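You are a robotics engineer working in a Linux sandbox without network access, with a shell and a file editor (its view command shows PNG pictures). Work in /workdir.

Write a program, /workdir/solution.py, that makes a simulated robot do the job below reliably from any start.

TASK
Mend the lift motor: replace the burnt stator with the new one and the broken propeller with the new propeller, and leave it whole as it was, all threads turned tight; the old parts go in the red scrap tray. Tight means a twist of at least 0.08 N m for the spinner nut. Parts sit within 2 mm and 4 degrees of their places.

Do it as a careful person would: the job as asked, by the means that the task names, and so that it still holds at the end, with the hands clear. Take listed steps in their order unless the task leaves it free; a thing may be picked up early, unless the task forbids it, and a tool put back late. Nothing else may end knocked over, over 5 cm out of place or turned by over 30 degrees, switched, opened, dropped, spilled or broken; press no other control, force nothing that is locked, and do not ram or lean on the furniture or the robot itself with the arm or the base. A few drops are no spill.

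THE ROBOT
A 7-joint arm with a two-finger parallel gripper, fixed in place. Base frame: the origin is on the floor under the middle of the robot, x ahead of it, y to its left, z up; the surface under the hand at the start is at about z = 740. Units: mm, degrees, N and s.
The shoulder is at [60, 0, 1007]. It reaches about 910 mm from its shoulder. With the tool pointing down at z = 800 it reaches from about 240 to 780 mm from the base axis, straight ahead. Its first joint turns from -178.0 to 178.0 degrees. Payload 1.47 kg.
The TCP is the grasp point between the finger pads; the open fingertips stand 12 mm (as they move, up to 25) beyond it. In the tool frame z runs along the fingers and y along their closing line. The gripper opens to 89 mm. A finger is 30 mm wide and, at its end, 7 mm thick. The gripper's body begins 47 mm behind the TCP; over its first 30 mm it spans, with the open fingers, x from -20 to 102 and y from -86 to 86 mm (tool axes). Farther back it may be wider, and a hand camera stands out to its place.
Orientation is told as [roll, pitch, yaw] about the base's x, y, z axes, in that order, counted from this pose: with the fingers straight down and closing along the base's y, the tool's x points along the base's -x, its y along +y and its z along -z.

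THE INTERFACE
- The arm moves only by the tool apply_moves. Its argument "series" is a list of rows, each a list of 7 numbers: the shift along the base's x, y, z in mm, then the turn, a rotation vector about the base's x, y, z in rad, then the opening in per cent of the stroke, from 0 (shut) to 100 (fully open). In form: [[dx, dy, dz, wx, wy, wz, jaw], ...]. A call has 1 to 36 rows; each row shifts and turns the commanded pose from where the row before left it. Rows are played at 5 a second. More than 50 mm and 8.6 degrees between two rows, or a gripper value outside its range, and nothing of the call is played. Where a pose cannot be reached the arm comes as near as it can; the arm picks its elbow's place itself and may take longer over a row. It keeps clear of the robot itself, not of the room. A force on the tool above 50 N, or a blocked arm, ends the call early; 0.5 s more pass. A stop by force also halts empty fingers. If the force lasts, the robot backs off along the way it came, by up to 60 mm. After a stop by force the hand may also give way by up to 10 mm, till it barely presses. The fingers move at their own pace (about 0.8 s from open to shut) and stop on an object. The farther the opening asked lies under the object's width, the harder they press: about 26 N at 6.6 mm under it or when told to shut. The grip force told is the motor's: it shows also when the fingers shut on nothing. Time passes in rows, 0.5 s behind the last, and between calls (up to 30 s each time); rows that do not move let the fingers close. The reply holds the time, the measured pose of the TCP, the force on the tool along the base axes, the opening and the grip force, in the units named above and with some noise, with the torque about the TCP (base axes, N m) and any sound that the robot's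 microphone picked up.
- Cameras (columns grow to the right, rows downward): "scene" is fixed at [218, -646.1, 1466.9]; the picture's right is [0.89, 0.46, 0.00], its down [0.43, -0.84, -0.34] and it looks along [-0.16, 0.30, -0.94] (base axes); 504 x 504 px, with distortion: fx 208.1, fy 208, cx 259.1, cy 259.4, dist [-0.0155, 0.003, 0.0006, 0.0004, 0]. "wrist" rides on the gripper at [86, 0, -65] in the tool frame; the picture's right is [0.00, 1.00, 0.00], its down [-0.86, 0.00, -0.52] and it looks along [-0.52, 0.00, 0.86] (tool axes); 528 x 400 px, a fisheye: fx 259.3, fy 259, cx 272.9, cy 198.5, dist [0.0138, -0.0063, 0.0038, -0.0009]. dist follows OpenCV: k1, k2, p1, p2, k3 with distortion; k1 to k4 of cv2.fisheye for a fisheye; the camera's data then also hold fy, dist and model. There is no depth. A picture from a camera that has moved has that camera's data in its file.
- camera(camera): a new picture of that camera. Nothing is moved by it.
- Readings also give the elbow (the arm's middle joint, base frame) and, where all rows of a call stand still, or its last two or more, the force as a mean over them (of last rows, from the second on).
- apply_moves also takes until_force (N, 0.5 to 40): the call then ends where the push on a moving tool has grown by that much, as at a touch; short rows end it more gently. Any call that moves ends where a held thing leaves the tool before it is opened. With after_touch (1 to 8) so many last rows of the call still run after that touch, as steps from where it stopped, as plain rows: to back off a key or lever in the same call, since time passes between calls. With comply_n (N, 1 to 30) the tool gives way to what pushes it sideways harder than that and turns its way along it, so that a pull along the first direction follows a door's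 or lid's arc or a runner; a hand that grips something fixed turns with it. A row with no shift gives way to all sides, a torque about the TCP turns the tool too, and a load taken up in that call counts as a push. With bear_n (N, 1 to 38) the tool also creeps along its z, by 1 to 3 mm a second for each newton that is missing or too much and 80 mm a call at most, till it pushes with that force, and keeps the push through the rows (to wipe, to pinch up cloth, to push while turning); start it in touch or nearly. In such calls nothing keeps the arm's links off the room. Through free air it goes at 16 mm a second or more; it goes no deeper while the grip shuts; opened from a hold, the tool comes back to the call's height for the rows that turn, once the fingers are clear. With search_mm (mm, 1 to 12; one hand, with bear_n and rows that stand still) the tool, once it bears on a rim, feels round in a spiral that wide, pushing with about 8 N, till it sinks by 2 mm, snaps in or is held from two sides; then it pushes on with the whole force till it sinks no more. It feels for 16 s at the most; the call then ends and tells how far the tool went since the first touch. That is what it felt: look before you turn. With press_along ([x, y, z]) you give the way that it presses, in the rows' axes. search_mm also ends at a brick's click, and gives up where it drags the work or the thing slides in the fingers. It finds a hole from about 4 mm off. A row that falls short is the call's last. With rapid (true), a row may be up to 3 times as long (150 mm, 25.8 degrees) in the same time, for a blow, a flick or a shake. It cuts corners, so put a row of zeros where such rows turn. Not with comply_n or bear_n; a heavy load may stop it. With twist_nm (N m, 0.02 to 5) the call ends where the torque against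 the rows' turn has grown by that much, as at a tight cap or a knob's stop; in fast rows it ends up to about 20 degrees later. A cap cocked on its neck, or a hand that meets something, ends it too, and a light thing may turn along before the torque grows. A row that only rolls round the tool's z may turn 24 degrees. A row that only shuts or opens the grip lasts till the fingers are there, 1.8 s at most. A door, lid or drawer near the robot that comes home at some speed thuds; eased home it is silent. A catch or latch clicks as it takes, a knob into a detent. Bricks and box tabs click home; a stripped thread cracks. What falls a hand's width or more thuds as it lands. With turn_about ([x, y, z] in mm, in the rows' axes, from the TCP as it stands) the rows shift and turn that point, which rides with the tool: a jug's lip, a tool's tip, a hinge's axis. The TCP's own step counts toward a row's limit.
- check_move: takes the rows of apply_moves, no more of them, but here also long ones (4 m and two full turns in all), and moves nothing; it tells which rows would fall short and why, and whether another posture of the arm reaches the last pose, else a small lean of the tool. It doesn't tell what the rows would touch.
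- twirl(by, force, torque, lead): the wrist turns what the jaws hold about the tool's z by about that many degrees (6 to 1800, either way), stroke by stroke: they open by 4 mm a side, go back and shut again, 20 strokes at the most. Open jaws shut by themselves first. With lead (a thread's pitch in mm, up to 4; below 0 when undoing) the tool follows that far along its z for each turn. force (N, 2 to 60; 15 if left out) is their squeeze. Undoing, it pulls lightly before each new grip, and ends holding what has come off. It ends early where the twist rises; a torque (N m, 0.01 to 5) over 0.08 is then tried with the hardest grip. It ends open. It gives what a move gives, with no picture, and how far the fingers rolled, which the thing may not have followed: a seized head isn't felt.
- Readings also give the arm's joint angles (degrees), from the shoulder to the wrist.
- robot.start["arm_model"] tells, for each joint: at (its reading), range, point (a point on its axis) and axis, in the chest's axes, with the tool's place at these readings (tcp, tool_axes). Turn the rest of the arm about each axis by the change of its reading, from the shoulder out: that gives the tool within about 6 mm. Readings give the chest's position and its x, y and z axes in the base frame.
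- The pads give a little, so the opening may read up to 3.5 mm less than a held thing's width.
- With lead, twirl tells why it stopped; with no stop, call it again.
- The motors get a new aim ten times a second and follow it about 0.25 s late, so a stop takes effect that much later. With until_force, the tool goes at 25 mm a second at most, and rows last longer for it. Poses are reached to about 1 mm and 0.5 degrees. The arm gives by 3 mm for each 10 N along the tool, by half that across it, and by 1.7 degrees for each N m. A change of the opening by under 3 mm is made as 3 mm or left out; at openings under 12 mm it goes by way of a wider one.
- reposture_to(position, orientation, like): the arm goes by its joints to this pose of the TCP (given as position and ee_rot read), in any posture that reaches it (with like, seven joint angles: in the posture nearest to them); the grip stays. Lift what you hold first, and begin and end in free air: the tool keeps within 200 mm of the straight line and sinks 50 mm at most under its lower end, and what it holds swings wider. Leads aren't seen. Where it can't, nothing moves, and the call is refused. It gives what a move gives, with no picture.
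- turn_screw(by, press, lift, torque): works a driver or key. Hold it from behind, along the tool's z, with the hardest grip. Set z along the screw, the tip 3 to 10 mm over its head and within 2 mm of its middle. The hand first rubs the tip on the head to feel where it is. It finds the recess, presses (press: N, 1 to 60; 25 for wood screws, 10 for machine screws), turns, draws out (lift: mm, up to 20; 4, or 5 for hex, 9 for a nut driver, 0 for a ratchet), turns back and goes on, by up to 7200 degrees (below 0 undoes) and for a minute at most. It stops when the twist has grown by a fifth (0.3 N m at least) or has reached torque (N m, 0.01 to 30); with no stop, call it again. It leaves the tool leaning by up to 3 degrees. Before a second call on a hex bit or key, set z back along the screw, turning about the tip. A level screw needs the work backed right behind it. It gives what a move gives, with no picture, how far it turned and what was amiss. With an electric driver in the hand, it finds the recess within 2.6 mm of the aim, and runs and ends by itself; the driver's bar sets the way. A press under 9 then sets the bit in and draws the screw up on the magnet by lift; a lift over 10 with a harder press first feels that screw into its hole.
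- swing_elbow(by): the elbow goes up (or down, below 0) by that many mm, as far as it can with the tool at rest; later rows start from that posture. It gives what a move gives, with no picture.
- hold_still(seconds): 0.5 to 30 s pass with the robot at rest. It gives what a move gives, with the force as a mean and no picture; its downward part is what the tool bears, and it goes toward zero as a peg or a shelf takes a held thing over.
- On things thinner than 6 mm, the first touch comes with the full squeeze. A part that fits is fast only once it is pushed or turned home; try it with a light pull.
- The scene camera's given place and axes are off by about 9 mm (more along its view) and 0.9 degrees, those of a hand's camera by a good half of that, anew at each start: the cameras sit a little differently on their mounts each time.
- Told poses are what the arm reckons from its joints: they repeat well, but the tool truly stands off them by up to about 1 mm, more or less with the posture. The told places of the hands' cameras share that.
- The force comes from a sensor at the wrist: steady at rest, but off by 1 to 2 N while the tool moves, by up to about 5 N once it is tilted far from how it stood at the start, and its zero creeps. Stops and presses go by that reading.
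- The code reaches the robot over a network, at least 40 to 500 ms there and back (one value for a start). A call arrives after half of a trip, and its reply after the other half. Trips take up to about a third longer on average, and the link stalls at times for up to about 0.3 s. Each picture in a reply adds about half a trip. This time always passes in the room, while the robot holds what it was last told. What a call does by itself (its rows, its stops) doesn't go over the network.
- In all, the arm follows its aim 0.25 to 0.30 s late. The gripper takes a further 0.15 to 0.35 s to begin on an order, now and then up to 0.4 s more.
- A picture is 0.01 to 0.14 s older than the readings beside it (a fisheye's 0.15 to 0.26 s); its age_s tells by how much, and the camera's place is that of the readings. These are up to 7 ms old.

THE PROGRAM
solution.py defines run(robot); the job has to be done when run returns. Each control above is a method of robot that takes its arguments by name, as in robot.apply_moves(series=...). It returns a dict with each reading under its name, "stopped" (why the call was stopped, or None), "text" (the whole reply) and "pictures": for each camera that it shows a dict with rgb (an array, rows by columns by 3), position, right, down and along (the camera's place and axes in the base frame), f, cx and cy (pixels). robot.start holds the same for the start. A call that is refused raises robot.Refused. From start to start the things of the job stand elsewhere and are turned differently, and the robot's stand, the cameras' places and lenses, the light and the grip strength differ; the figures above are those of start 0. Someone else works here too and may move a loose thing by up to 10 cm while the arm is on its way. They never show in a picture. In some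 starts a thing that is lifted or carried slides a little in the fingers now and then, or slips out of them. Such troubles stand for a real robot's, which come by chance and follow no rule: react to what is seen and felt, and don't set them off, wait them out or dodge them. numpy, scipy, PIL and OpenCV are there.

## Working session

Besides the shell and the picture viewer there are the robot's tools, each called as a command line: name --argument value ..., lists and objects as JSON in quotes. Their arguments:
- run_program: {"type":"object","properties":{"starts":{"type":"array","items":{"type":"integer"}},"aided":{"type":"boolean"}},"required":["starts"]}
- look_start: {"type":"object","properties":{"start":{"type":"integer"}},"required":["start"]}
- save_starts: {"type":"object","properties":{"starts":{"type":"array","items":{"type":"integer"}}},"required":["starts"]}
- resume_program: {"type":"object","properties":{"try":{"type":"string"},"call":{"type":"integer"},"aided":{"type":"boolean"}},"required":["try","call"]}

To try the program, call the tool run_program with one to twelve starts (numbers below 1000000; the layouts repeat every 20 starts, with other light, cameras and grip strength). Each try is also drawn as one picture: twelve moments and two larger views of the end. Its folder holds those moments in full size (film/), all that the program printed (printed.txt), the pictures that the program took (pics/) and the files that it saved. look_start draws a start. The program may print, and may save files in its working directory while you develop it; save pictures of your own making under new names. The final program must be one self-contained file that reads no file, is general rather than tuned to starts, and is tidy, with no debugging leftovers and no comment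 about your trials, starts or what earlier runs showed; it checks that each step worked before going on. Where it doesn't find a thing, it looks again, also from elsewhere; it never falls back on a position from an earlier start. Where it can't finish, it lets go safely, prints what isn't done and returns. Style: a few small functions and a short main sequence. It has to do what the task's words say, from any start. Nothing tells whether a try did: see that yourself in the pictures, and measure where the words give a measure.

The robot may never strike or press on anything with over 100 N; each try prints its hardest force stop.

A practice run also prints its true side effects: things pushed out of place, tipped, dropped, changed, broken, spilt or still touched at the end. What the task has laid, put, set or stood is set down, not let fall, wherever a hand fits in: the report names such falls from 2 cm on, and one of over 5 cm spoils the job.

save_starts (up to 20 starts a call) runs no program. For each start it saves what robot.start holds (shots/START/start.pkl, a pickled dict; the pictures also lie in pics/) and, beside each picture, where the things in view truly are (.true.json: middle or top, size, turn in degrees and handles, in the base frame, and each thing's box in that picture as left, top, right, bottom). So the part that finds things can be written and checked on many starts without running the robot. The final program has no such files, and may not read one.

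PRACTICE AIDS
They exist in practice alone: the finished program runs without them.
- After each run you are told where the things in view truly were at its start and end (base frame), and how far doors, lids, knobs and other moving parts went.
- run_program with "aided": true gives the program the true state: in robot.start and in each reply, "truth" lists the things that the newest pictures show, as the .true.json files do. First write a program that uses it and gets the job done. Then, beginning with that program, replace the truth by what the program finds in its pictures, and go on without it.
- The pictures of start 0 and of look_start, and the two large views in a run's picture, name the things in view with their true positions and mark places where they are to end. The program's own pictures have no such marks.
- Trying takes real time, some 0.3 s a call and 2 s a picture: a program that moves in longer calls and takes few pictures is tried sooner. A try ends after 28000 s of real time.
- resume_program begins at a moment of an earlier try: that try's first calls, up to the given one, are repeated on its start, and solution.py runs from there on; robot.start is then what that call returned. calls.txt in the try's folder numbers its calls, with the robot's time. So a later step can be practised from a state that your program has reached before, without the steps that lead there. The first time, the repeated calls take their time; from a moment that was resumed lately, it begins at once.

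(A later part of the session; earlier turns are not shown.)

```bash
cd /workdir; grep -v "pinpoint" runs/020_start8/log.txt | cut -c1-230 | sed -e 's/; \(burnt\|broken\|motor\|spinner\|new\|prop\|red\|blue\|lift\|landing\).*//' | head -270
```

```text
> find_motor
  = find_patches 0.41 [ 546.4 -438.1  749. ] -44 cpu 0.7
  1 t4 repos 0 {'position': [552.8529551069969, -402.62663858066054, 1045.0], 'orientation': [0.0, 0.0, 136.0], 'like': [-39.246436271875744, 20, 0, 85, 0, 75, 4.753563728124249]} [553.3, -402.4, 1045.1] [0.1, -0.1, 136.2] F [0.0,
  2 t5 apply 2  [553.1, -402.6, 1044.9] [0.1, -0.1, 136.1] F [0.01, -0.05, -0.08] Tz 0.0 gap 88.8 j [0, 0, 5] 
  3 camera new stato [503.0, -347.0] 749.0 y-9.0 t0
  = find_patches 0.66 [ 546.4 -438.1  749. ] -46.0 cpu 0.3
  4 t8 apply 5  [547.4, -434.7, 905.0] [-0.2, 0.0, 133.8] F [0.1, -0.2, 0.1] Tz 0.0 gap 88.8 j [-1, 1, 4] 
  5 camera new stato [503.0, -347.0] 749.0 y-9.0 t0
  6 t10 apply 2  [547.7, -435.0, 852.9] [-0.1, 0.0, 133.8] F [0.0, -0.1, 0.1] Tz 0.0 gap 88.8 j [-1, 1, 4] 
  7 t12 apply 6  [548.0, -434.0, 852.8] [0.2, 0.0, -136.1] F [-0.02, 0.03, -0.04] Tz 0.0 gap 88.8 j [14, -11, -80] 
  8 camera new stato [503.0, -347.0] 749.0 y-9.0 t0
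  9 t14 apply 6  [548.1, -434.1, 853.0] [0.0, 0.1, 134.0] F [0.08, -0.17, 0.03] Tz -0.01 gap 88.8 j [-3, 2, 3] 
  10 camera new stato [503.0, -347.0] 749.0 y-9.0 t0
  11 t17 apply 6  [547.4, -434.9, 853.2] [0.1, -0.1, 43.9] F [-0.02, -0.08, -0.11] Tz 0.0 gap 88.8 j [-18, 14, 87] 
  12 camera new stato [503.0, -347.0] 749.0 y-9.0 t0
  = find_motor (array([ 541.64, -436.65,  820.  ]), np.float64(-46.0), array([ 6.27,  1.3 ,  4.08,  0.  , -0.  ,  0.  ]), array([0.97, 1.  , 1.04]), np.float64(53.0)) cpu 2.1
> put_aside spinner nut
> unscrew
  13 t20 apply 1  [542.6, -436.0, 846.7] [0.0, 0.2, 44.0] F [0.1, 0.1, -0.2] Tz -0.01 gap 33.6 j [-18, 14, 87] 
  14 t26 apply 22  [541.9, -435.5, 847.8] [0.0, 0.3, -71.8] F [1.86, 1.69, -0.13] Tz 0.0 gap 20.1 j [26, -20, -140] 
  15 t35 apply 32  [542.2, -436.0, 848.9] [0.0, 0.5, -72.1] F [0.56, 2.98, 0.14] Tz -0.02 gap 20.7 j [25, -19, -140] 
  16 t43 apply 32  [541.7, -435.7, 850.7] [0.2, 0.5, -71.9] F [0.05, 5.11, 0.8] Tz -0.02 gap 19.5 j [27, -20, -140] 
  17 t52 apply 32  [541.8, -436.2, 850.3] [0.2, 0.5, -72.2] F [0.67, 4.16, 0.01] Tz -0.01 gap 20.4 j [26, -19, -140] 
  18 t61 apply 32  [542.1, -436.3, 851.6] [0.1, 0.4, -72.3] F [1.31, 3.55, -0.03] Tz 0.02 gap 20.7 j [26, -19, -140] 
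  19 t69 apply 32  [542.1, -435.8, 853.1] [0.2, 0.6, -72.2] F [-0.34, 4.51, 1.14] Tz -0.01 gap 19.5 j [25, -19, -140] 
  20 t78 apply 32  [542.0, -435.7, 853.5] [0.2, 0.5, -72.4] F [0.9, 4.18, 0.86] Tz -0.01 gap 20.7 j [25, -19, -140] 
  21 t86 apply 32  [541.3, -435.5, 853.6] [0.1, 0.9, -72.0] F [-0.01, 6.08, 0.44] Tz 0.0 gap 20.1 j [25, -18, -141] 
  22 t89 apply 8 {'until_force': 1.6} [539.5, -439.8, 858.3] [0.0, 0.4, -72.5] F [0.0, 0.4, -0.1] Tz 0.0 gap 20.1 j [24, -18, -140] 
> lift
  23 t90 apply 5  [539.6, -439.1, 876.2] [0.0, 0.4, -72.5] F [0.1, 0.4, -0.1] Tz 0.0 gap 20.1 j [25, -18, -141] 
> lay
  24 t93 apply 10  [402.7, -362.0, 780.2] [-0.2, 0.8, -135.9] F [0.3, 0.2, 0.2] Tz -0.01 gap 20.1 j [16, -9, -84] 
  25 t96 apply 9 {'until_force': 3.0} [402.5, -363.1, 767.3] [-0.2, 0.8, -135.9] F [-0.1, 0.2, 0.5] Tz 0.0 gap 20.1 j [16, -10, -84] stopped in row 8: the force on the tool changed by as much as was asked; the commanded pose now l
  26 t98 apply 5  [401.8, -362.4, 808.2] [0.2, 1.0, -135.9] F [0.1, 0.5, 0.1] Tz -0.01 gap 32.1 j [17, -7, -86] 
> put_aside collar
> grasp collar
  27 t100 apply 7  [542.5, -437.4, 852.3] [-0.2, -0.1, -135.9] F [-0.1, 0.4, 0.3] Tz 0.01 gap 36.0 j [15, -12, -80] 
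  28 t102 apply 3 {'until_force': 4} [541.3, -436.3, 839.2] [0.0, -0.1, -135.9] F [0.0, 0.6, 0.0] Tz 0.01 gap 36.0 j [15, -12, -80] 
  29 t103 apply 1  [542.1, -436.5, 839.2] [0.0, -0.1, -135.9] F [0.0, 0.6, 0.0] Tz -0.01 gap 36.0 j [15, -12, -80] 
  30 t104 apply 1  [541.9, -436.5, 839.0] [0.0, -0.1, -135.9] F [-0.2, 0.5, 0.1] Tz -0.01 gap 36.0 j [15, -12, -80] 
  31 t106 apply 1  [541.6, -436.7, 839.3] [0.0, 0.0, -135.9] F [0.4, 0.0, 0.09] Tz -0.01 gap 21.9 j [15, -12, -80] 
> lift
  32 t108 apply 7  [541.3, -436.8, 869.2] [0.0, 0.0, -135.9] F [-0.2, 0.5, -0.2] Tz -0.01 gap 21.9 j [15, -11, -80] 
> lay
  33 t110 apply 7  [355.2, -408.5, 779.1] [0.0, -0.2, -136.1] F [-0.1, 0.5, 0.2] Tz 0.0 gap 21.9 j [14, -10, -91] 
  34 t113 apply 9 {'until_force': 3.0} [354.8, -408.6, 767.1] [-0.1, -0.2, -136.0] F [0.0, 0.6, 0.5] Tz -0.01 gap 21.9 j [13, -10, -91] stopped in row 8: the force on the tool changed by as much as was asked; the commanded pose no
  35 t115 apply 4  [354.9, -408.0, 790.9] [-0.1, -0.2, -136.0] F [0.0, 0.4, 0.1] Tz 0.0 gap 33.9 j [14, -9, -92] 
> scrap broken propeller
> grasp broken propeller
  36 t118 apply 8  [541.2, -437.3, 845.6] [0.3, 0.3, -126.9] F [0.0, 0.6, 0.2] Tz -0.01 gap 36.9 j [16, -12, -89] 
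  37 t120 apply 4 {'until_force': 4} [541.4, -436.8, 828.0] [-0.1, -0.3, -127.4] F [-0.1, 0.5, 0.4] Tz 0.0 gap 36.9 j [15, -13, -88] 
  38 t122 apply 1  [542.3, -435.7, 827.8] [-0.1, -0.3, -127.4] F [-0.1, 0.3, 0.1] Tz -0.01 gap 36.9 j [15, -13, -88] 
  39 t123 apply 1  [541.8, -436.8, 827.7] [-0.1, -0.3, -127.4] F [-0.1, 0.5, 0.2] Tz -0.01 gap 36.9 j [15, -13, -88] 
  40 t125 apply 1  [541.8, -436.7, 827.7] [-0.1, -0.3, -127.4] F [-0.11, 0.52, 0.26] Tz 0.0 gap 21.9 j [15, -13, -88] 
> lift
  41 t127 apply 8  [541.5, -436.1, 869.2] [-0.1, -0.3, -127.4] F [-0.3, 0.6, 0.0] Tz 0.0 gap 21.9 j [16, -12, -88] 
> find_tray
  42 t129 apply 6  [379.9, -564.9, 895.3] [-0.1, 0.0, -135.7] F [0.0, 0.5, 0.3] Tz -0.02 gap 21.9 j [14, -9, -100] 
  43 camera new stato [502.0, -348.0] 749.0 y-9.0 t0
  = find_patches 0.58 [ 418.59 -607.77  773.  ] -46.0 cpu 0.2
  = find_tray [array([ 418.59, -607.77,  773.  ]), np.float64(-46.0)] cpu 0.2
> lay
  44 t134 apply 14  [408.7, -575.6, 791.7] [0.3, -0.2, 134.0] F [-0.2, 0.5, -0.1] Tz -0.01 gap 21.9 j [-4, 3, -14] 
  45 t136 apply 9 {'until_force': 3.0} [408.5, -576.0, 779.6] [-0.1, -0.4, 134.0] F [0.0, 0.6, 0.8] Tz 0.0 gap 21.9 j [-3, 3, -14] stopped in row 7: the force on the tool changed by as much as was asked; the commanded pose now lie
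  46 t139 apply 4  [409.2, -576.0, 806.8] [-0.1, -0.4, 134.0] F [-0.2, 0.6, 0.2] Tz 0.01 gap 30.9 j [-4, 3, -14] 
> put_aside bell
> grasp bell
  47 t144 apply 15  [541.0, -437.4, 841.3] [0.0, 0.2, -136.0] F [-0.3, 0.6, 0.1] Tz 0.01 gap 62.1 j [13, -10, -81] 
  48 t147 apply 7 {'until_force': 4} [541.7, -435.5, 806.9] [0.0, 0.2, -136.0] F [-0.3, 0.5, 0.4] Tz -0.01 gap 62.1 j [13, -11, -80] 
  49 t148 apply 1  [541.2, -436.5, 807.4] [0.0, 0.2, -136.0] F [-0.1, 0.6, 0.3] Tz 0.0 gap 62.1 j [13, -11, -80] 
  50 t149 apply 1  [542.4, -436.8, 807.0] [0.0, 0.2, -136.0] F [-0.4, 0.6, 0.3] Tz 0.0 gap 62.1 j [13, -11, -80] 
  51 t150 apply 1  [541.3, -436.6, 807.1] [0.0, 0.2, -136.0] F [-0.2, 0.7, 0.4] Tz -0.01 gap 62.1 j [13, -11, -80] 
  52 t152 apply 1  [541.8, -437.1, 807.4] [0.2, 0.2, -136.0] F [1.48, -0.73, 0.27] Tz -0.03 gap 48.0 j [13, -11, -80] 
> lift
  53 t155 apply 7  [540.7, -436.5, 833.4] [0.1, 0.2, -136.0] F [-0.2, 0.7, -0.4] Tz -0.01 gap 48.0 j [13, -10, -81]  heard: pop
> lay
  54 t157 apply 8  [308.2, -454.1, 783.5] [-0.3, -0.1, -136.1] F [-0.2, 0.4, -0.5] Tz -0.01 gap 48.0 j [12, -8, -100] 
  55 t160 apply 9 {'until_force': 3.0} [308.3, -454.3, 771.0] [0.1, 0.2, -136.1] F [0.0, 0.5, 0.6] Tz -0.01 gap 48.0 j [11, -8, -100] stopped in row 8: the force on the tool changed by as much as was asked; the commanded pose now 
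  56 t162 apply 6  [308.1, -453.8, 839.4] [0.2, 0.2, -136.1] F [-0.3, 0.6, 0.1] Tz -0.01 gap 60.0 j [12, -5, -102] 
> scrap burnt stator
> grasp burnt stator
  57 t165 apply 7  [541.5, -436.7, 823.6] [-0.2, 0.1, -135.8] F [-0.2, 0.7, -0.1] Tz 0.0 gap 54.0 j [13, -10, -81] 
  58 t166 apply 4 {'until_force': 4} [541.7, -436.7, 804.8] [-0.2, 0.1, -135.7] F [-0.2, 0.7, 0.1] Tz 0.0 gap 54.0 j [13, -11, -81] 
  59 t169 apply 1  [541.6, -436.9, 805.5] [0.0, -0.2, -136.0] F [-0.71, 0.03, 1.36] Tz 0.0 gap 39.9 j [12, -11, -80] 
> lift
  60 t171 apply 7  [542.1, -436.2, 833.8] [0.0, -0.1, -136.0] F [-0.2, 0.6, -1.1] Tz -0.03 gap 39.9 j [13, -10, -81] 
> find_tray
  61 t173 apply 6  [378.9, -565.0, 894.4] [0.0, -0.2, -136.0] F [-0.3, 0.7, -0.6] Tz -0.01 gap 39.9 j [10, -7, -101] 
  62 camera new stato [502.0, -348.0] 749.0 y-9.0 t0
  = find_patches 0.77 [ 421.09 -607.77  773.  ] -46.0 cpu 0.2
  = find_tray [array([ 421.09, -607.77,  773.  ]), np.float64(-46.0)] cpu 0.2
> lay
  63 t176 apply 3  [366.0, -585.2, 791.7] [0.0, 0.2, -135.9] F [-0.2, 0.8, -0.9] Tz -0.01 gap 39.9 j [11, -10, -102] 
  64 t178 apply 9 {'until_force': 3.0} [365.3, -585.6, 780.7] [0.0, 0.2, -135.9] F [-0.5, 0.5, 0.2] Tz 0.0 gap 39.9 j [11, -10, -102] stopped in row 7: the force on the tool changed by as much as was asked; the commanded pose now 
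  65 t180 apply 4  [364.9, -585.5, 810.4] [0.0, 0.2, -135.9] F [-0.4, 0.5, -0.1] Tz 0.0 gap 49.2 j [11, -9, -102] 
> fit new stator
> locate new stator
  66 t186 apply 25  [503.2, -348.9, 880.1] [0.3, 0.0, 43.9] F [-0.5, 0.4, 0.1] Tz 0.0 gap 60.0 j [-18, 8, 92] 
  67 camera new stato [502.0, -348.0] 749.0 y-9.0 t0
  68 t188 apply 4  [501.6, -346.6, 805.6] [0.0, -0.2, 43.9] F [-0.5, 0.6, 0.0] Tz -0.01 gap 60.0 j [-14, 10, 91] 
  69 camera new stato [502.0, -348.0] 749.0 y-9.0 t0
  = locate new stator (array([ 501.56, -347.83,  749.  ]), array([0., 0., 1.]), np.float64(5.7)) cpu 0.8
> grasp new stator
  70 t191 apply 3  [501.3, -347.6, 795.6] [0.0, 0.1, 44.0] F [-0.6, 0.6, -0.1] Tz -0.01 gap 54.0 j [-14, 10, 91] 
  71 t193 apply 5 {'until_force': 4} [501.3, -348.5, 776.0] [-0.1, 0.1, 44.0] F [-0.1, 0.6, 0.2] Tz 0.0 gap 54.0 j [-14, 11, 90] 
  72 t194 apply 1  [501.7, -347.3, 776.3] [-0.1, 0.1, 44.0] F [-0.3, 0.7, 0.0] Tz 0.0 gap 54.0 j [-14, 11, 90] 
  73 t195 apply 1  [501.7, -347.4, 776.3] [-0.1, 0.1, 44.0] F [-0.2, 0.7, -0.1] Tz 0.01 gap 54.0 j [-14, 11, 90] 
  74 t196 apply 1  [501.4, -348.6, 776.2] [-0.1, 0.1, 44.0] F [-0.4, 0.8, 0.0] Tz 0.0 gap 54.0 j [-14, 11, 90] 
  75 t198 apply 1  [501.5, -348.5, 776.2] [-0.1, 0.1, 44.0] F [-0.38, 0.76, 0.11] Tz 0.0 gap 39.6 j [-14, 11, 90] 
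> lift
  76 t201 apply 10  [500.7, -347.7, 833.5] [-0.1, 0.2, 44.0] F [-0.4, 1.0, -1.1] Tz -0.02 gap 39.6 j [-16, 9, 92] 
> insert new stator
  77 t207 apply 24  [543.0, -436.1, 830.5] [-0.1, -0.1, -142.8] F [-0.2, 0.5, -0.7] Tz 0.0 gap 39.6 j [15, -12, -73] 
  78 camera new stato [542.0, -437.0] 803.0 y164.0 t0
  79 t209 apply 1  [541.9, -436.4, 822.6] [0.2, 0.2, -142.8] F [-0.4, 0.6, -0.9] Tz -0.01 gap 39.6 j [15, -12, -73] 
  80 t211 apply 9 {'until_force': 4} [542.7, -435.9, 818.7] [0.2, 0.2, -142.8] F [0.0, 1.5, 0.4] Tz 0.0 gap 39.6 j [15, -12, -73] stopped in row 5: the force on the tool changed by as much as was asked; the commanded pose now lies
  81 t218 apply 5 {'bear_n': 8, 'search_mm': 4, 'press_along': [0, 0, -1]} [542.3, -434.9, 804.6] [1.2, 0.5, -142.2] F [-0.63, 2.02, 5.59] Tz 0.0 gap 39.3 j [15, -12, -73] stopped in row 5: it sank and bears again, or is held from
  82 t221 apply 4  [541.9, -434.5, 837.1] [1.3, 0.5, -142.2] F [-0.4, 0.6, 0.0] Tz -0.01 gap 53.7 j [15, -12, -74] 
  83 camera new stato [541.0, -436.0] 778.0 y163.0 t0
> fit bell
> locate bell
  84 t224 apply 7  [308.6, -454.7, 878.4] [-0.2, -0.1, -136.0] F [-0.5, 0.5, -0.1] Tz 0.0 gap 61.5 j [13, -5, -102] 
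  85 camera new stato [541.0, -436.0] 778.0 y163.0 t0
  86 t226 apply 2  [308.6, -453.2, 834.4] [0.2, 0.1, -135.9] F [-0.4, 0.4, 0.1] Tz 0.0 gap 61.5 j [13, -6, -102] 
  87 camera new stato [541.0, -436.0] 778.0 y163.0 t0
  = locate bell (array([ 309.73, -452.84,  740.  ]), array([0., 0., 1.]), np.float64(-0.1)) cpu 0.3
> grasp bell
  88 t228 apply 2  [309.6, -452.9, 805.1] [-0.3, -0.1, -135.9] F [-0.6, 0.7, -0.1] Tz -0.01 gap 61.5 j [12, -7, -100] 
  89 t230 apply 7 {'until_force': 4} [310.1, -452.9, 770.5] [0.2, 0.1, -135.9] F [-0.3, 0.6, -0.1] Tz 0.0 gap 61.5 j [12, -9, -99] 
  90 t231 apply 1  [309.8, -452.5, 771.4] [0.2, 0.1, -135.9] F [-0.2, 0.7, 0.0] Tz 0.0 gap 61.5 j [12, -9, -99] 
  91 t234 apply 1  [309.8, -452.5, 771.6] [0.2, 0.1, -136.1] F [-0.39, 0.54, 0.15] Tz 0.0 gap 48.0 j [12, -9, -99] 
> lift
  92 t236 apply 10  [309.5, -452.4, 834.0] [0.2, 0.1, -136.1] F [-0.6, 0.7, -0.7] Tz 0.0 gap 48.0 j [14, -6, -101] 
> insert bell
  93 t239 apply 7  [541.4, -436.0, 833.5] [0.2, 0.1, -136.1] F [-0.5, 0.7, -0.9] Tz 0.0 gap 48.0 j [14, -11, -80] 
  94 camera new stato [541.0, -436.0] 778.0 y163.0 t0
  95 t240 apply 1  [542.1, -436.7, 828.2] [-0.3, -0.1, -136.1] F [-0.6, 0.5, -0.8] Tz 0.0 gap 48.0 j [14, -11, -80] 
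  96 t242 apply 10 {'until_force': 4} [542.5, -436.0, 820.7] [-0.3, 0.0, -136.1] F [0.0, 2.2, -0.1] Tz -0.01 gap 48.0 j [14, -11, -80] stopped in row 5: the force on the tool changed by as much as was asked; the commanded pose now
  97 t246 apply 5 {'bear_n': 8, 'search_mm': 4, 'press_along': [0, 0, -1]} [542.9, -435.3, 809.3] [0.3, 0.1, -136.1] F [-0.45, 2.15, 4.04] Tz 0.0 gap 48.0 j [14, -11, -80] stopped in row 5: it sank and bears again, or is held from
  98 t249 apply 6  [543.1, -434.4, 878.0] [0.3, 0.1, -136.1] F [-0.4, 0.6, -0.2] Tz 0.0 gap 62.1 j [14, -10, -81] 
  99 camera new stato [541.0, -437.0] 778.0 y163.0 t0
> snap_bell
  100 t250 apply 1  [541.5, -437.2, 860.2] [0.0, -0.1, -136.0] F [-0.5, 0.5, 0.0] Tz -0.01 gap 62.1 j [14, -10, -81] 
  101 t252 apply 1  [541.7, -437.3, 860.5] [0.0, -0.1, -136.0] F [-0.48, 0.63, -0.06] Tz -0.01 gap 0.0 j [14, -10, -81] 
  102 t254 apply 5 {'until_force': 3.0} [541.3, -437.3, 853.3] [0.0, -0.1, -136.0] F [-0.4, 0.6, 0.6] Tz 0.0 gap 0.0 j [14, -10, -81] stopped in row 5: the force on the tool changed by as much as was asked; the commanded pose now 
  103 t257 apply 8 {'bear_n': 23, 'comply_n': 1} [542.3, -437.6, 851.8] [1.2, 0.0, -136.1] F [-3.57, 2.78, 17.42] Tz -0.02 gap 0.0 j [14, -11, -80]  heard: snap
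  104 t258 apply 3  [538.7, -434.3, 878.1] [0.1, 0.0, -136.0] F [-0.6, 0.5, -0.2] Tz -0.01 gap 0.0 j [14, -10, -81] 
> fit new propeller
> locate new propeller
  105 t262 apply 14  [714.4, -321.5, 914.1] [-2.9, 7.0, 134.3] F [-0.6, 0.4, -0.4] Tz -0.01 gap 60.3 j [-1, 1, 19] 
  106 camera new stato [541.0, -437.0] 778.0 y163.0 t0
  107 t265 apply 5  [712.1, -326.8, 814.0] [-1.6, 5.3, 133.9] F [-0.5, 0.5, 0.0] Tz -0.01 gap 60.3 j [-2, 1, 19] 
  108 camera new stato [541.0, -437.0] 778.0 y163.0 t0
  = locate new propeller (array([ 714.66, -327.02,  761.  ]), array([0., 0., 1.]), np.float64(135.0)) cpu 0.2
> grasp new propeller
  109 t268 apply 5  [713.0, -325.7, 805.9] [-2.1, 5.3, 134.9] F [-0.2, 0.3, 0.3] Tz 0.0 gap 36.3 j [-1, 2, 18] 
  110 t269 apply 4 {'until_force': 4} [712.3, -326.3, 786.7] [-1.6, 5.4, 134.9] F [-0.4, 0.5, 0.0] Tz 0.0 gap 36.3 j [-2, 1, 18] 
  111 t270 apply 1  [712.6, -326.1, 787.1] [-1.6, 5.5, 134.9] F [-0.4, 0.5, -0.1] Tz -0.01 gap 36.3 j [-2, 1, 18] 
  112 t272 apply 1  [712.6, -324.9, 787.0] [-1.6, 5.5, 134.9] F [-0.48, 0.49, -0.12] Tz 0.0 gap 21.9 j [-2, 1, 18] 
> lift
  113 t275 apply 11  [712.3, -325.7, 868.8] [-1.6, 5.5, 134.9] F [-0.4, 0.5, -0.6] Tz -0.01 gap 21.9 j [-2, 2, 18] 
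> insert new propeller
  114 t279 apply 15  [540.2, -437.9, 864.8] [-0.2, 5.4, -127.0] F [-0.5, 0.7, -0.2] Tz -0.01 gap 21.9 j [18, -8, -92] 
  115 camera new stato [541.0, -437.0] 778.0 y163.0 t0
  116 t281 apply 1  [540.0, -439.0, 855.5] [0.0, 5.5, -127.1] F [-0.6, 0.5, -0.3] Tz -0.01 gap 21.9 j [18, -8, -93] 
  117 t282 apply 1  [540.5, -437.1, 856.2] [0.1, 5.6, -127.0] F [-0.4, 0.7, -0.1] Tz 0.0 gap 21.9 j [18, -8, -92] 
  118 t283 apply 1  [540.2, -439.3, 857.1] [0.2, 5.6, -127.0] F [-0.5, 0.8, -0.2] Tz -0.01 gap 21.9 j [18, -8, -93] 
  119 t284 apply 1  [540.7, -438.1, 856.7] [0.1, 5.6, -127.0] F [-0.6, 0.8, -0.2] Tz -0.01 gap 21.9 j [18, -8, -93] 
  120 t286 apply 14 {'until_force': 4} [540.9, -437.5, 853.7] [0.1, 5.5, -127.0] F [-0.9, -0.2, 0.0] Tz 0.0 gap 21.9 j [18, -8, -92] stopped in row 3: the force on the tool changed by as much as was asked; the commanded pose now l
  121 t292 apply 5 {'bear_n': 8, 'search_mm': 4, 'press_along': [0, 0, -1]} [539.8, -438.7, 827.0] [-0.2, 5.4, -127.0] F [-2.96, 0.86, 4.85] Tz -0.01 gap 21.9 j [17, -8, -93] stopped in row 5: it sank and bears again, or is held f
  122 t294 apply 4  [539.9, -439.1, 855.8] [-0.1, 5.4, -127.0] F [-0.5, 0.8, -0.1] Tz -0.02 gap 36.0 j [18, -8, -93] 
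  123 camera new stato [541.0, -437.0] 778.0 y163.0 t0
> fit collar
> locate collar
  124 t297 apply 7  [353.9, -408.5, 913.4] [-0.1, 0.0, -135.9] F [-0.6, 0.6, -0.1] Tz 0.0 gap 60.0 j [14, -3, -96] 
  125 camera new stato [541.0, -437.0] 778.0 y163.0 t0
  126 t300 apply 4  [354.9, -409.4, 791.2] [0.2, 0.0, -136.3] F [-0.6, 0.6, 0.0] Tz 0.0 gap 60.0 j [11, -7, -93] 
  127 camera new stato [541.0, -437.0] 778.0 y163.0 t0
  = locate collar (array([ 354.75, -408.43,  740.  ]), array([0., 0., 1.]), np.float64(-0.1)) cpu 0.2
> grasp collar
  128 t302 apply 5  [355.2, -408.5, 781.5] [-0.1, 0.1, -135.8] F [-0.3, 0.3, 0.2] Tz -0.01 gap 36.0 j [13, -8, -92] 
  129 t304 apply 3 {'until_force': 4} [354.1, -407.6, 765.7] [-0.1, 0.1, -135.7] F [-0.4, 0.5, -0.1] Tz 0.0 gap 36.0 j [13, -9, -92] 
  130 t305 apply 1  [354.2, -408.8, 765.8] [0.0, 0.1, -135.7] F [-0.5, 0.6, 0.0] Tz 0.0 gap 36.0 j [13, -9, -92] 
  131 t306 apply 1  [355.8, -408.2, 766.0] [0.0, 0.1, -135.7] F [-0.5, 0.6, 0.0] Tz -0.01 gap 36.0 j [13, -9, -92] 
  132 t307 apply 1  [354.1, -409.0, 765.6] [0.0, 0.1, -136.2] F [-0.6, 0.7, 0.1] Tz 0.0 gap 36.0 j [12, -9, -92] 
  133 t309 apply 1  [354.1, -409.0, 765.6] [0.0, 0.1, -136.2] F [-0.57, 0.63, 0.09] Tz 0.0 gap 21.9 j [12, -9, -92] 
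> lift
  134 t312 apply 13  [354.2, -408.1, 868.8] [0.0, 0.1, -136.2] F [-0.7, 0.6, -0.1] Tz 0.0 gap 21.9 j [14, -4, -95] 
> insert collar
  135 t314 apply 7  [540.7, -437.6, 863.8] [0.1, -0.2, -136.1] F [-0.7, 0.6, 0.0] Tz -0.01 gap 21.9 j [14, -10, -81] 
  136 camera new stato [541.0, -437.0] 778.0 y163.0 t0
  137 t316 apply 1  [541.0, -436.8, 856.2] [-0.2, 0.2, -135.6] F [-0.5, 0.5, 0.1] Tz 0.0 gap 21.9 j [14, -10, -81] 
  138 t317 apply 1  [540.6, -438.2, 856.6] [-0.2, 0.2, -135.6] F [-0.8, 0.6, 0.2] Tz -0.01 gap 21.9 j [14, -10, -81] 
  139 t318 apply 1  [541.1, -436.9, 856.7] [-0.2, 0.2, -135.6] F [-0.6, 0.7, 0.1] Tz -0.01 gap 21.9 j [14, -10, -81] 
  140 t320 apply 1  [541.0, -437.0, 856.6] [-0.2, 0.2, -135.6] F [-0.6, 0.6, 0.1] Tz 0.0 gap 21.9 j [14, -10, -81] 
  141 t323 apply 9 {'until_force': 4} [541.0, -437.4, 837.6] [-0.2, 0.2, -136.1] F [-0.8, 0.7, 0.6] Tz 0.0 gap 21.9 j [14, -10, -81] stopped in row 9: the force on the tool changed by as much as was asked; the commanded pose now l
  142 t325 apply 4  [540.9, -436.7, 862.2] [-0.1, 0.2, -136.1] F [-0.6, 0.7, 0.1] Tz 0.0 gap 36.0 j [14, -10, -81] 
  143 camera new stato [541.0, -437.0] 778.0 y163.0 t0
> screw_on
> locate spinner nut
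  144 t328 apply 6  [400.7, -364.0, 913.9] [0.1, 0.1, -136.1] F [-0.6, 0.7, 0.2] Tz -0.01 gap 60.0 j [15, -3, -89] 
  145 camera new stato [541.0, -437.0] 778.0 y163.0 t0
  146 t330 apply 4  [400.8, -364.6, 807.1] [-0.1, 0.1, -136.1] F [-0.5, 0.6, -0.1] Tz -0.01 gap 60.0 j [13, -6, -86] 
  147 camera new stato [541.0, -437.0] 778.0 y163.0 t0
  = locate spinner nut (array([ 400.76, -364.78,  740.  ]), array([0., 0., 1.]), np.float64(-63.9)) cpu 0.2
> grasp spinner nut
  148 t332 apply 5  [401.7, -365.5, 799.4] [0.1, -0.3, -135.7] F [-0.5, 0.5, 0.3] Tz 0.0 gap 33.9 j [12, -7, -86] 
  149 t335 apply 7 {'until_force': 4} [400.2, -365.2, 766.2] [-0.2, 0.1, -136.2] F [-0.5, 0.5, 0.2] Tz 0.0 gap 33.9 j [13, -9, -84] 
  150 t336 apply 1  [400.7, -364.1, 766.8] [-0.1, 0.1, -136.2] F [-0.7, 0.6, 0.2] Tz 0.0 gap 33.9 j [13, -9, -84] 
  151 t337 apply 1  [401.3, -365.6, 766.8] [-0.1, 0.1, -136.2] F [-0.6, 0.4, 0.3] Tz 0.0 gap 33.9 j [13, -9, -84] 
  152 t338 apply 1  [400.7, -364.2, 766.7] [-0.1, 0.1, -136.2] F [-0.6, 0.7, 0.1] Tz -0.01 gap 33.9 j [13, -9, -84] 
  153 t340 apply 1  [400.6, -364.3, 766.7] [-0.1, 0.1, -136.2] F [-0.67, 0.52, 0.11] Tz -0.02 gap 20.1 j [13, -9, -84] 
> lift
  154 t343 apply 13  [400.7, -364.0, 869.3] [-0.2, 0.1, -136.2] F [-0.6, 0.5, -0.2] Tz -0.01 gap 20.1 j [15, -4, -88] 
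> start_nut
  155 t346 apply 11  [541.1, -436.3, 865.3] [0.4, 0.2, -72.3] F [-0.8, 0.6, -0.1] Tz 0.0 gap 20.1 j [22, -16, -142] 
  156 camera new stato [541.0, -437.0] 778.0 y163.0 t0
  157 t348 apply 1  [541.2, -436.1, 856.7] [0.0, -0.2, -71.8] F [-0.8, 0.5, -0.2] Tz 0.0 gap 20.1 j [22, -17, -142] 
  158 t350 apply 6 {'until_force': 2} [541.7, -436.5, 853.1] [-0.3, 0.0, -72.3] F [-0.7, 0.3, 0.4] Tz 0.0 gap 20.1 j [22, -17, -141] stopped in row 5: the force on the tool changed by as much as was asked; the commanded pose now l
  159 t355 apply 17 {'bear_n': 3} [541.7, -436.3, 852.2] [-0.1, 0.0, -12.9] F [-0.04, 0.38, 3.19] Tz 0.01 gap 20.1 j [-34, 27, 137] 
  160 t357 apply 9 {'until_force': 1.6} [541.7, -436.3, 852.2] [-0.1, 0.0, -12.6] F [-0.5, 0.5, -0.1] Tz -0.01 gap 20.1 j [-34, 26, 137] stopped in row 6: the force on the tool changed by as much as was asked; the commanded pose n
> tighten
  161 t362 apply 17  [541.7, -435.9, 852.3] [-0.3, 0.1, -72.0] F [-0.2, 0.37, 0.02] Tz 0.02 gap 20.7 j [19, -15, -142] 
  162 t366 apply 15 {'twist_nm': 0.1} [541.3, -436.2, 851.3] [-0.1, 0.0, -11.9] F [-0.54, 1.23, 0.0] Tz 0.0 gap 20.7 j [-36, 28, 135] 
  163 t372 apply 17  [541.6, -436.0, 851.4] [-0.1, 0.0, -72.2] F [-0.44, 0.53, 0.08] Tz -0.02 gap 20.7 j [20, -15, -142] 
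  164 t375 apply 15 {'twist_nm': 0.1} [541.4, -436.6, 850.6] [-0.1, 0.0, -12.3] F [-0.85, 0.73, 0.31] Tz -0.02 gap 20.7 j [-35, 28, 136] 
  165 t381 apply 17  [541.6, -436.3, 850.1] [-0.1, 0.0, -72.4] F [-0.77, 0.51, 0.08] Tz 0.01 gap 20.1 j [18, -14, -142] 
  166 t385 apply 15 {'twist_nm': 0.1} [541.1, -436.4, 849.1] [-0.2, 0.0, -12.1] F [-0.72, 0.6, 0.16] Tz -0.02 gap 20.1 j [-35, 27, 136] 
  167 t390 apply 17  [541.9, -436.6, 849.8] [-0.3, 0.1, -72.5] F [-1.64, 0.72, 0.35] Tz 0.01 gap 20.7 j [18, -14, -142] 
  168 t394 apply 15 {'twist_nm': 0.1} [541.7, -436.3, 848.8] [-0.1, 0.0, -12.3] F [-0.92, 0.08, 0.11] Tz -0.02 gap 20.7 j [-35, 27, 136] 
  169 t399 apply 17  [541.6, -436.5, 848.6] [-0.1, 0.0, -72.4] F [-0.22, 0.42, 0.27] Tz -0.02 gap 20.7 j [19, -15, -142] 
  170 t405 apply 15 {'twist_nm': 0.1} [541.8, -436.6, 847.6] [0.0, 0.1, -12.3] F [-0.56, 0.26, 0.21] Tz -0.01 gap 20.7 j [-34, 27, 136] 
  171 t410 apply 17  [541.7, -436.7, 848.9] [0.0, 0.0, -72.5] F [-0.46, 0.56, 0.17] Tz 0.01 gap 20.1 j [19, -15, -142] 
  172 t414 apply 15 {'twist_nm': 0.1} [541.9, -436.6, 848.0] [0.0, 0.3, -12.4] F [-0.54, 1.09, 2.49] Tz -0.01 gap 20.1 j [-36, 28, 136] 
  173 t420 apply 17  [541.6, -436.3, 847.1] [-0.3, 0.2, -72.1] F [-0.16, 0.45, 0.24] Tz 0.02 gap 20.7 j [20, -15, -142] 
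  174 t421 apply 15 {'twist_nm': 0.1} [541.2, -437.0, 847.0] [-0.3, 0.3, -127.6] F [-1.1, 0.0, 0.2] Tz -0.05 gap 20.4 j [9, -7, -91] stopped in row 4: the torque grew by the amount asked; the commanded pose is now the measured one
  175 t424 apply 7  [541.6, -436.3, 846.8] [-0.3, 0.2, -72.5] F [-0.99, 0.65, 0.44] Tz -0.01 gap 20.7 j [19, -15, -142] 
  176 t430 apply 31 {'twist_nm': 0.17} [541.8, -436.2, 846.8] [-0.1, 0.4, -116.8] F [-0.6, 0.7, 0.3] Tz -0.12 gap 19.5 j [11, -8, -101] stopped in row 16: the torque grew by the amount asked; the commanded pose is now the measured
  177 t433 apply 4  [541.7, -436.1, 881.9] [-0.1, 0.4, -116.7] F [-0.7, 0.7, 0.2] Tz 0.0 gap 49.5 j [11, -8, -102] 
  178 camera new stato [541.0, -437.0] 778.0 y163.0 t0
  179 t434 apply 2  [542.1, -435.3, 961.3] [-0.1, 0.4, -116.7] F [-0.4, 0.5, 0.0] Tz 0.0 gap 49.5 j [11, -7, -102] 
PRINT The motor is mended.
```

```bash
cd /workdir && for s in 0 4 14 19 8; do echo == $s; grep -A4 -E "^> (insert|start_nut)" runs/020_start$s/log.txt | grep -E "pinpoint|camera|apply" | head -12 | sed -E 's/camera.*(motor bel[^;]*);.*/camera \1/' | cut -c1-170; done
```

```text
== 0
  82 t195 apply 25  [366.1, -542.8, 829.3] [-0.3, 0.1, -134.3] F [-0.2, -0.2, -0.5] Tz -0.01 gap 40.1 j [13, -10, -101] 
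  83 camera motor bel [132.0, -563.0] 740.0 y-135.0 t0
  = pinpoint new stator 1v h8 0.60 [ 366.17 -543.28  802.99] [0. 0.] from [ 366.24 -542.46  802.99] cpu 0.0
  84 t197 apply 1  [365.5, -542.1, 821.6] [0.2, -0.1, -133.8] F [-0.1, -0.2, -0.6] Tz 0.0 gap 40.1 j [13, -10, -101] 
  103 t232 apply 8  [366.3, -543.2, 834.4] [0.3, 0.0, -135.2] F [0.3, 0.1, -0.7] Tz 0.0 gap 47.3 j [6, -4, -103] 
  104 camera motor bel [365.0, -544.0] 803.0 y-125.0 t0
  = pinpoint bell 1v h8 0.50 [ 369.13 -542.2   802.9 ] [0. 0.] from [ 366.4  -543.33  802.9 ] cpu 0.0
  120 t259 apply 8  [366.8, -542.1, 832.7] [0.0, 0.0, -135.2] F [0.0, 0.2, -0.8] Tz 0.01 gap 47.3 j [5, -4, -103] 
  121 camera motor bel [365.0, -544.0] 803.0 y-124.0 t0
  = pinpoint bell 1v h8 0.49 [ 369.   -541.89  802.5 ] [0. 0.] from [ 366.43 -542.47  802.5 ] cpu 0.0
  134 t282 apply 7  [365.7, -542.5, 833.4] [0.0, 0.1, -134.8] F [0.1, 0.1, -0.9] Tz -0.01 gap 47.3 j [5, -4, -104] 
  135 camera motor bel [364.0, -544.0] 802.0 y-124.0 t0
== 4
  73 t177 apply 24  [592.4, -24.9, 829.3] [0.4, 0.2, -99.1] F [0.3, 0.1, -0.7] Tz 0.01 gap 39.6 j [7, -3, -82] 
  74 camera motor bel [443.0, -205.0] 740.0 y-90.0 t0
  = pinpoint new stator 1v h8 0.59 [592.87 -25.89 802.1 ] [0. 0.] from [592.44 -25.85 802.1 ] cpu 0.0
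  75 t178 apply 1  [592.4, -25.4, 823.0] [0.0, 0.6, -98.6] F [0.2, 0.1, -0.7] Tz 0.01 gap 39.6 j [7, -3, -82] 
  96 t206 apply 8  [593.3, -25.2, 833.5] [0.1, 0.1, -90.0] F [0.1, 0.2, -0.6] Tz 0.0 gap 48.0 j [-1, 1, -93] 
  97 camera motor bel [593.0, -28.0] 803.0 y-89.0 t0
  = pinpoint bell 1v h8 0.50 [594.9  -23.03 802.7 ] [0. 0.] from [593.35 -25.08 802.7 ] cpu 0.0
  110 t227 apply 8  [592.9, -25.4, 833.5] [-0.1, 0.0, -90.0] F [0.5, 0.3, -0.6] Tz -0.01 gap 48.0 j [0, 0, -93] 
  111 camera motor bel [593.0, -27.0] 802.0 y-89.0 t0
  = pinpoint bell 1v h8 0.49 [594.49 -22.38 802.9 ] [0. 0.] from [592.85 -25.37 802.9 ] cpu 0.0
  127 t250 apply 8  [592.9, -26.3, 833.3] [0.4, -0.1, -90.1] F [0.3, 0.4, -0.8] Tz 0.0 gap 48.0 j [1, -1, -92] 
  128 camera motor bel [593.0, -28.0] 802.0 y-89.0 t1
== 14
  77 t197 apply 25  [592.9, -24.9, 829.9] [-0.1, 0.2, -89.9] F [-0.1, 0.5, -0.6] Tz 0.0 gap 39.2 j [9, -4, -90] 
  78 camera motor bel [442.0, -206.0] 740.0 y-94.0 t0
  = pinpoint new stator 1v h8 0.55 [593.19 -21.66 803.1 ] [0. 0.] from [592.85 -23.89 803.1 ] cpu 0.0
  94 t232 apply 25  [592.4, -24.4, 829.0] [-0.2, 0.1, -86.5] F [-0.1, 0.3, -0.6] Tz -0.01 gap 39.2 j [15, -8, -91] 
  95 camera motor bel [442.0, -206.0] 740.0 y-94.0 t0
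  = pinpoint new stator 1v h8 0.61 [592.55 -23.96 802.5 ] [0. 0.] from [592.31 -24.48 802.5 ] cpu 0.0
  96 t234 apply 1  [592.0, -25.3, 822.3] [0.2, 0.3, -86.5] F [0.1, 0.3, -0.5] Tz -0.01 gap 39.2 j [15, -8, -91] 
  113 t259 apply 8  [591.3, -24.0, 833.6] [0.2, -0.1, -89.9] F [0.1, 0.4, -0.9] Tz -0.02 gap 47.5 j [14, -7, -88] 
  114 camera motor bel [592.0, -27.0] 803.0 y-94.0 t0
  = pinpoint bell 1v h8 0.49 [592.9  -22.04 802.7 ] [0. 0.] from [591.41 -24.36 802.7 ] cpu 0.0
  127 t283 apply 7  [592.8, -23.8, 834.3] [0.0, 0.2, -89.6] F [0.1, 0.4, -0.8] Tz -0.01 gap 47.5 j [13, -6, -89] 
  128 camera motor bel [593.0, -26.0] 802.0 y-94.0 t0
== 19
  73 t190 apply 18  [436.8, -544.0, 829.2] [0.0, 0.2, -148.1] F [0.1, -0.3, -0.6] Tz 0.02 gap 39.7 j [12, -10, -82] 
  74 camera motor bel [203.0, -564.0] 740.0 y-135.0 t0
  = pinpoint new stator 1v h8 0.60 [ 435.97 -544.45  802.9 ] [0. 0.] from [ 436.87 -543.96  802.9 ] cpu 0.0
  75 t191 apply 1  [436.7, -541.8, 821.5] [0.0, 0.2, -148.1] F [-0.4, 0.0, -0.5] Tz 0.03 gap 39.7 j [12, -10, -82] 
  90 t215 apply 7  [436.4, -542.9, 833.5] [0.0, 0.2, -134.8] F [0.0, 0.1, -0.7] Tz 0.02 gap 48.0 j [13, -10, -95] 
  91 camera motor bel [435.0, -544.0] 802.0 y-135.0 t0
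  = pinpoint bell 1v h8 0.54 [ 439.09 -542.14  802.4 ] [0. 0.] from [ 436.52 -542.78  802.4 ] cpu 0.0
  107 t241 apply 8  [436.6, -543.2, 833.2] [0.1, 0.1, -134.9] F [0.0, 0.1, -0.7] Tz 0.03 gap 48.0 j [14, -11, -95] 
  108 camera motor bel [435.0, -545.0] 803.0 y-135.0 t0
  = pinpoint bell 1v h8 0.55 [ 439.34 -542.44  803.  ] [0. 0.] from [ 437.01 -542.86  803.  ] cpu 0.0
  124 t268 apply 8  [435.9, -543.1, 832.6] [-0.1, 0.0, -135.1] F [-0.3, -0.3, -0.8] Tz 0.03 gap 48.0 j [10, -9, -96] 
  125 camera motor bel [435.0, -544.0] 803.0 y-135.0 t0
== 8
  77 t207 apply 24  [543.0, -436.1, 830.5] [-0.1, -0.1, -142.8] F [-0.2, 0.5, -0.7] Tz 0.0 gap 39.6 j [15, -12, -73] 
  78 camera motor bel [308.0, -454.0] 740.0 y-135.0 t0
  = pinpoint new stator 1v h8 0.61 [ 541.19 -437.24  803.3 ] [0. 0.] from [ 542.38 -436.51  803.3 ] cpu 0.0
  79 t209 apply 1  [541.9, -436.4, 822.6] [0.2, 0.2, -142.8] F [-0.4, 0.6, -0.9] Tz -0.01 gap 39.6 j [15, -12, -73] 
  93 t239 apply 7  [541.4, -436.0, 833.5] [0.2, 0.1, -136.1] F [-0.5, 0.7, -0.9] Tz 0.0 gap 48.0 j [14, -11, -80] 
  94 camera motor bel [540.0, -438.0] 802.0 y-135.0 t0
  = pinpoint bell 1v h8 0.54 [ 542.06 -434.97  802.1 ] [0. 0.] from [ 541.27 -436.28  802.1 ] cpu 0.0
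  95 t240 apply 1  [542.1, -436.7, 828.2] [-0.3, -0.1, -136.1] F [-0.6, 0.5, -0.8] Tz 0.0 gap 48.0 j [14, -11, -80] 
  114 t279 apply 15  [540.2, -437.9, 864.8] [-0.2, 5.4, -127.0] F [-0.5, 0.7, -0.2] Tz -0.01 gap 21.9 j [18, -8, -92] 
  115 camera motor bel [542.0, -437.0] 776.0 y-136.0 t0
  = pinpoint new propeller 1v h8 0.63 [ 541.37 -435.43  838.68] [0. 0.] from [ 541.37 -436.2   838.68] cpu 0.0
  116 t281 apply 1  [540.0, -439.0, 855.5] [0.0, 5.5, -127.1] F [-0.6, 0.5, -0.3] Tz -0.01 gap 21.9 j [18, -8, -93] 
```

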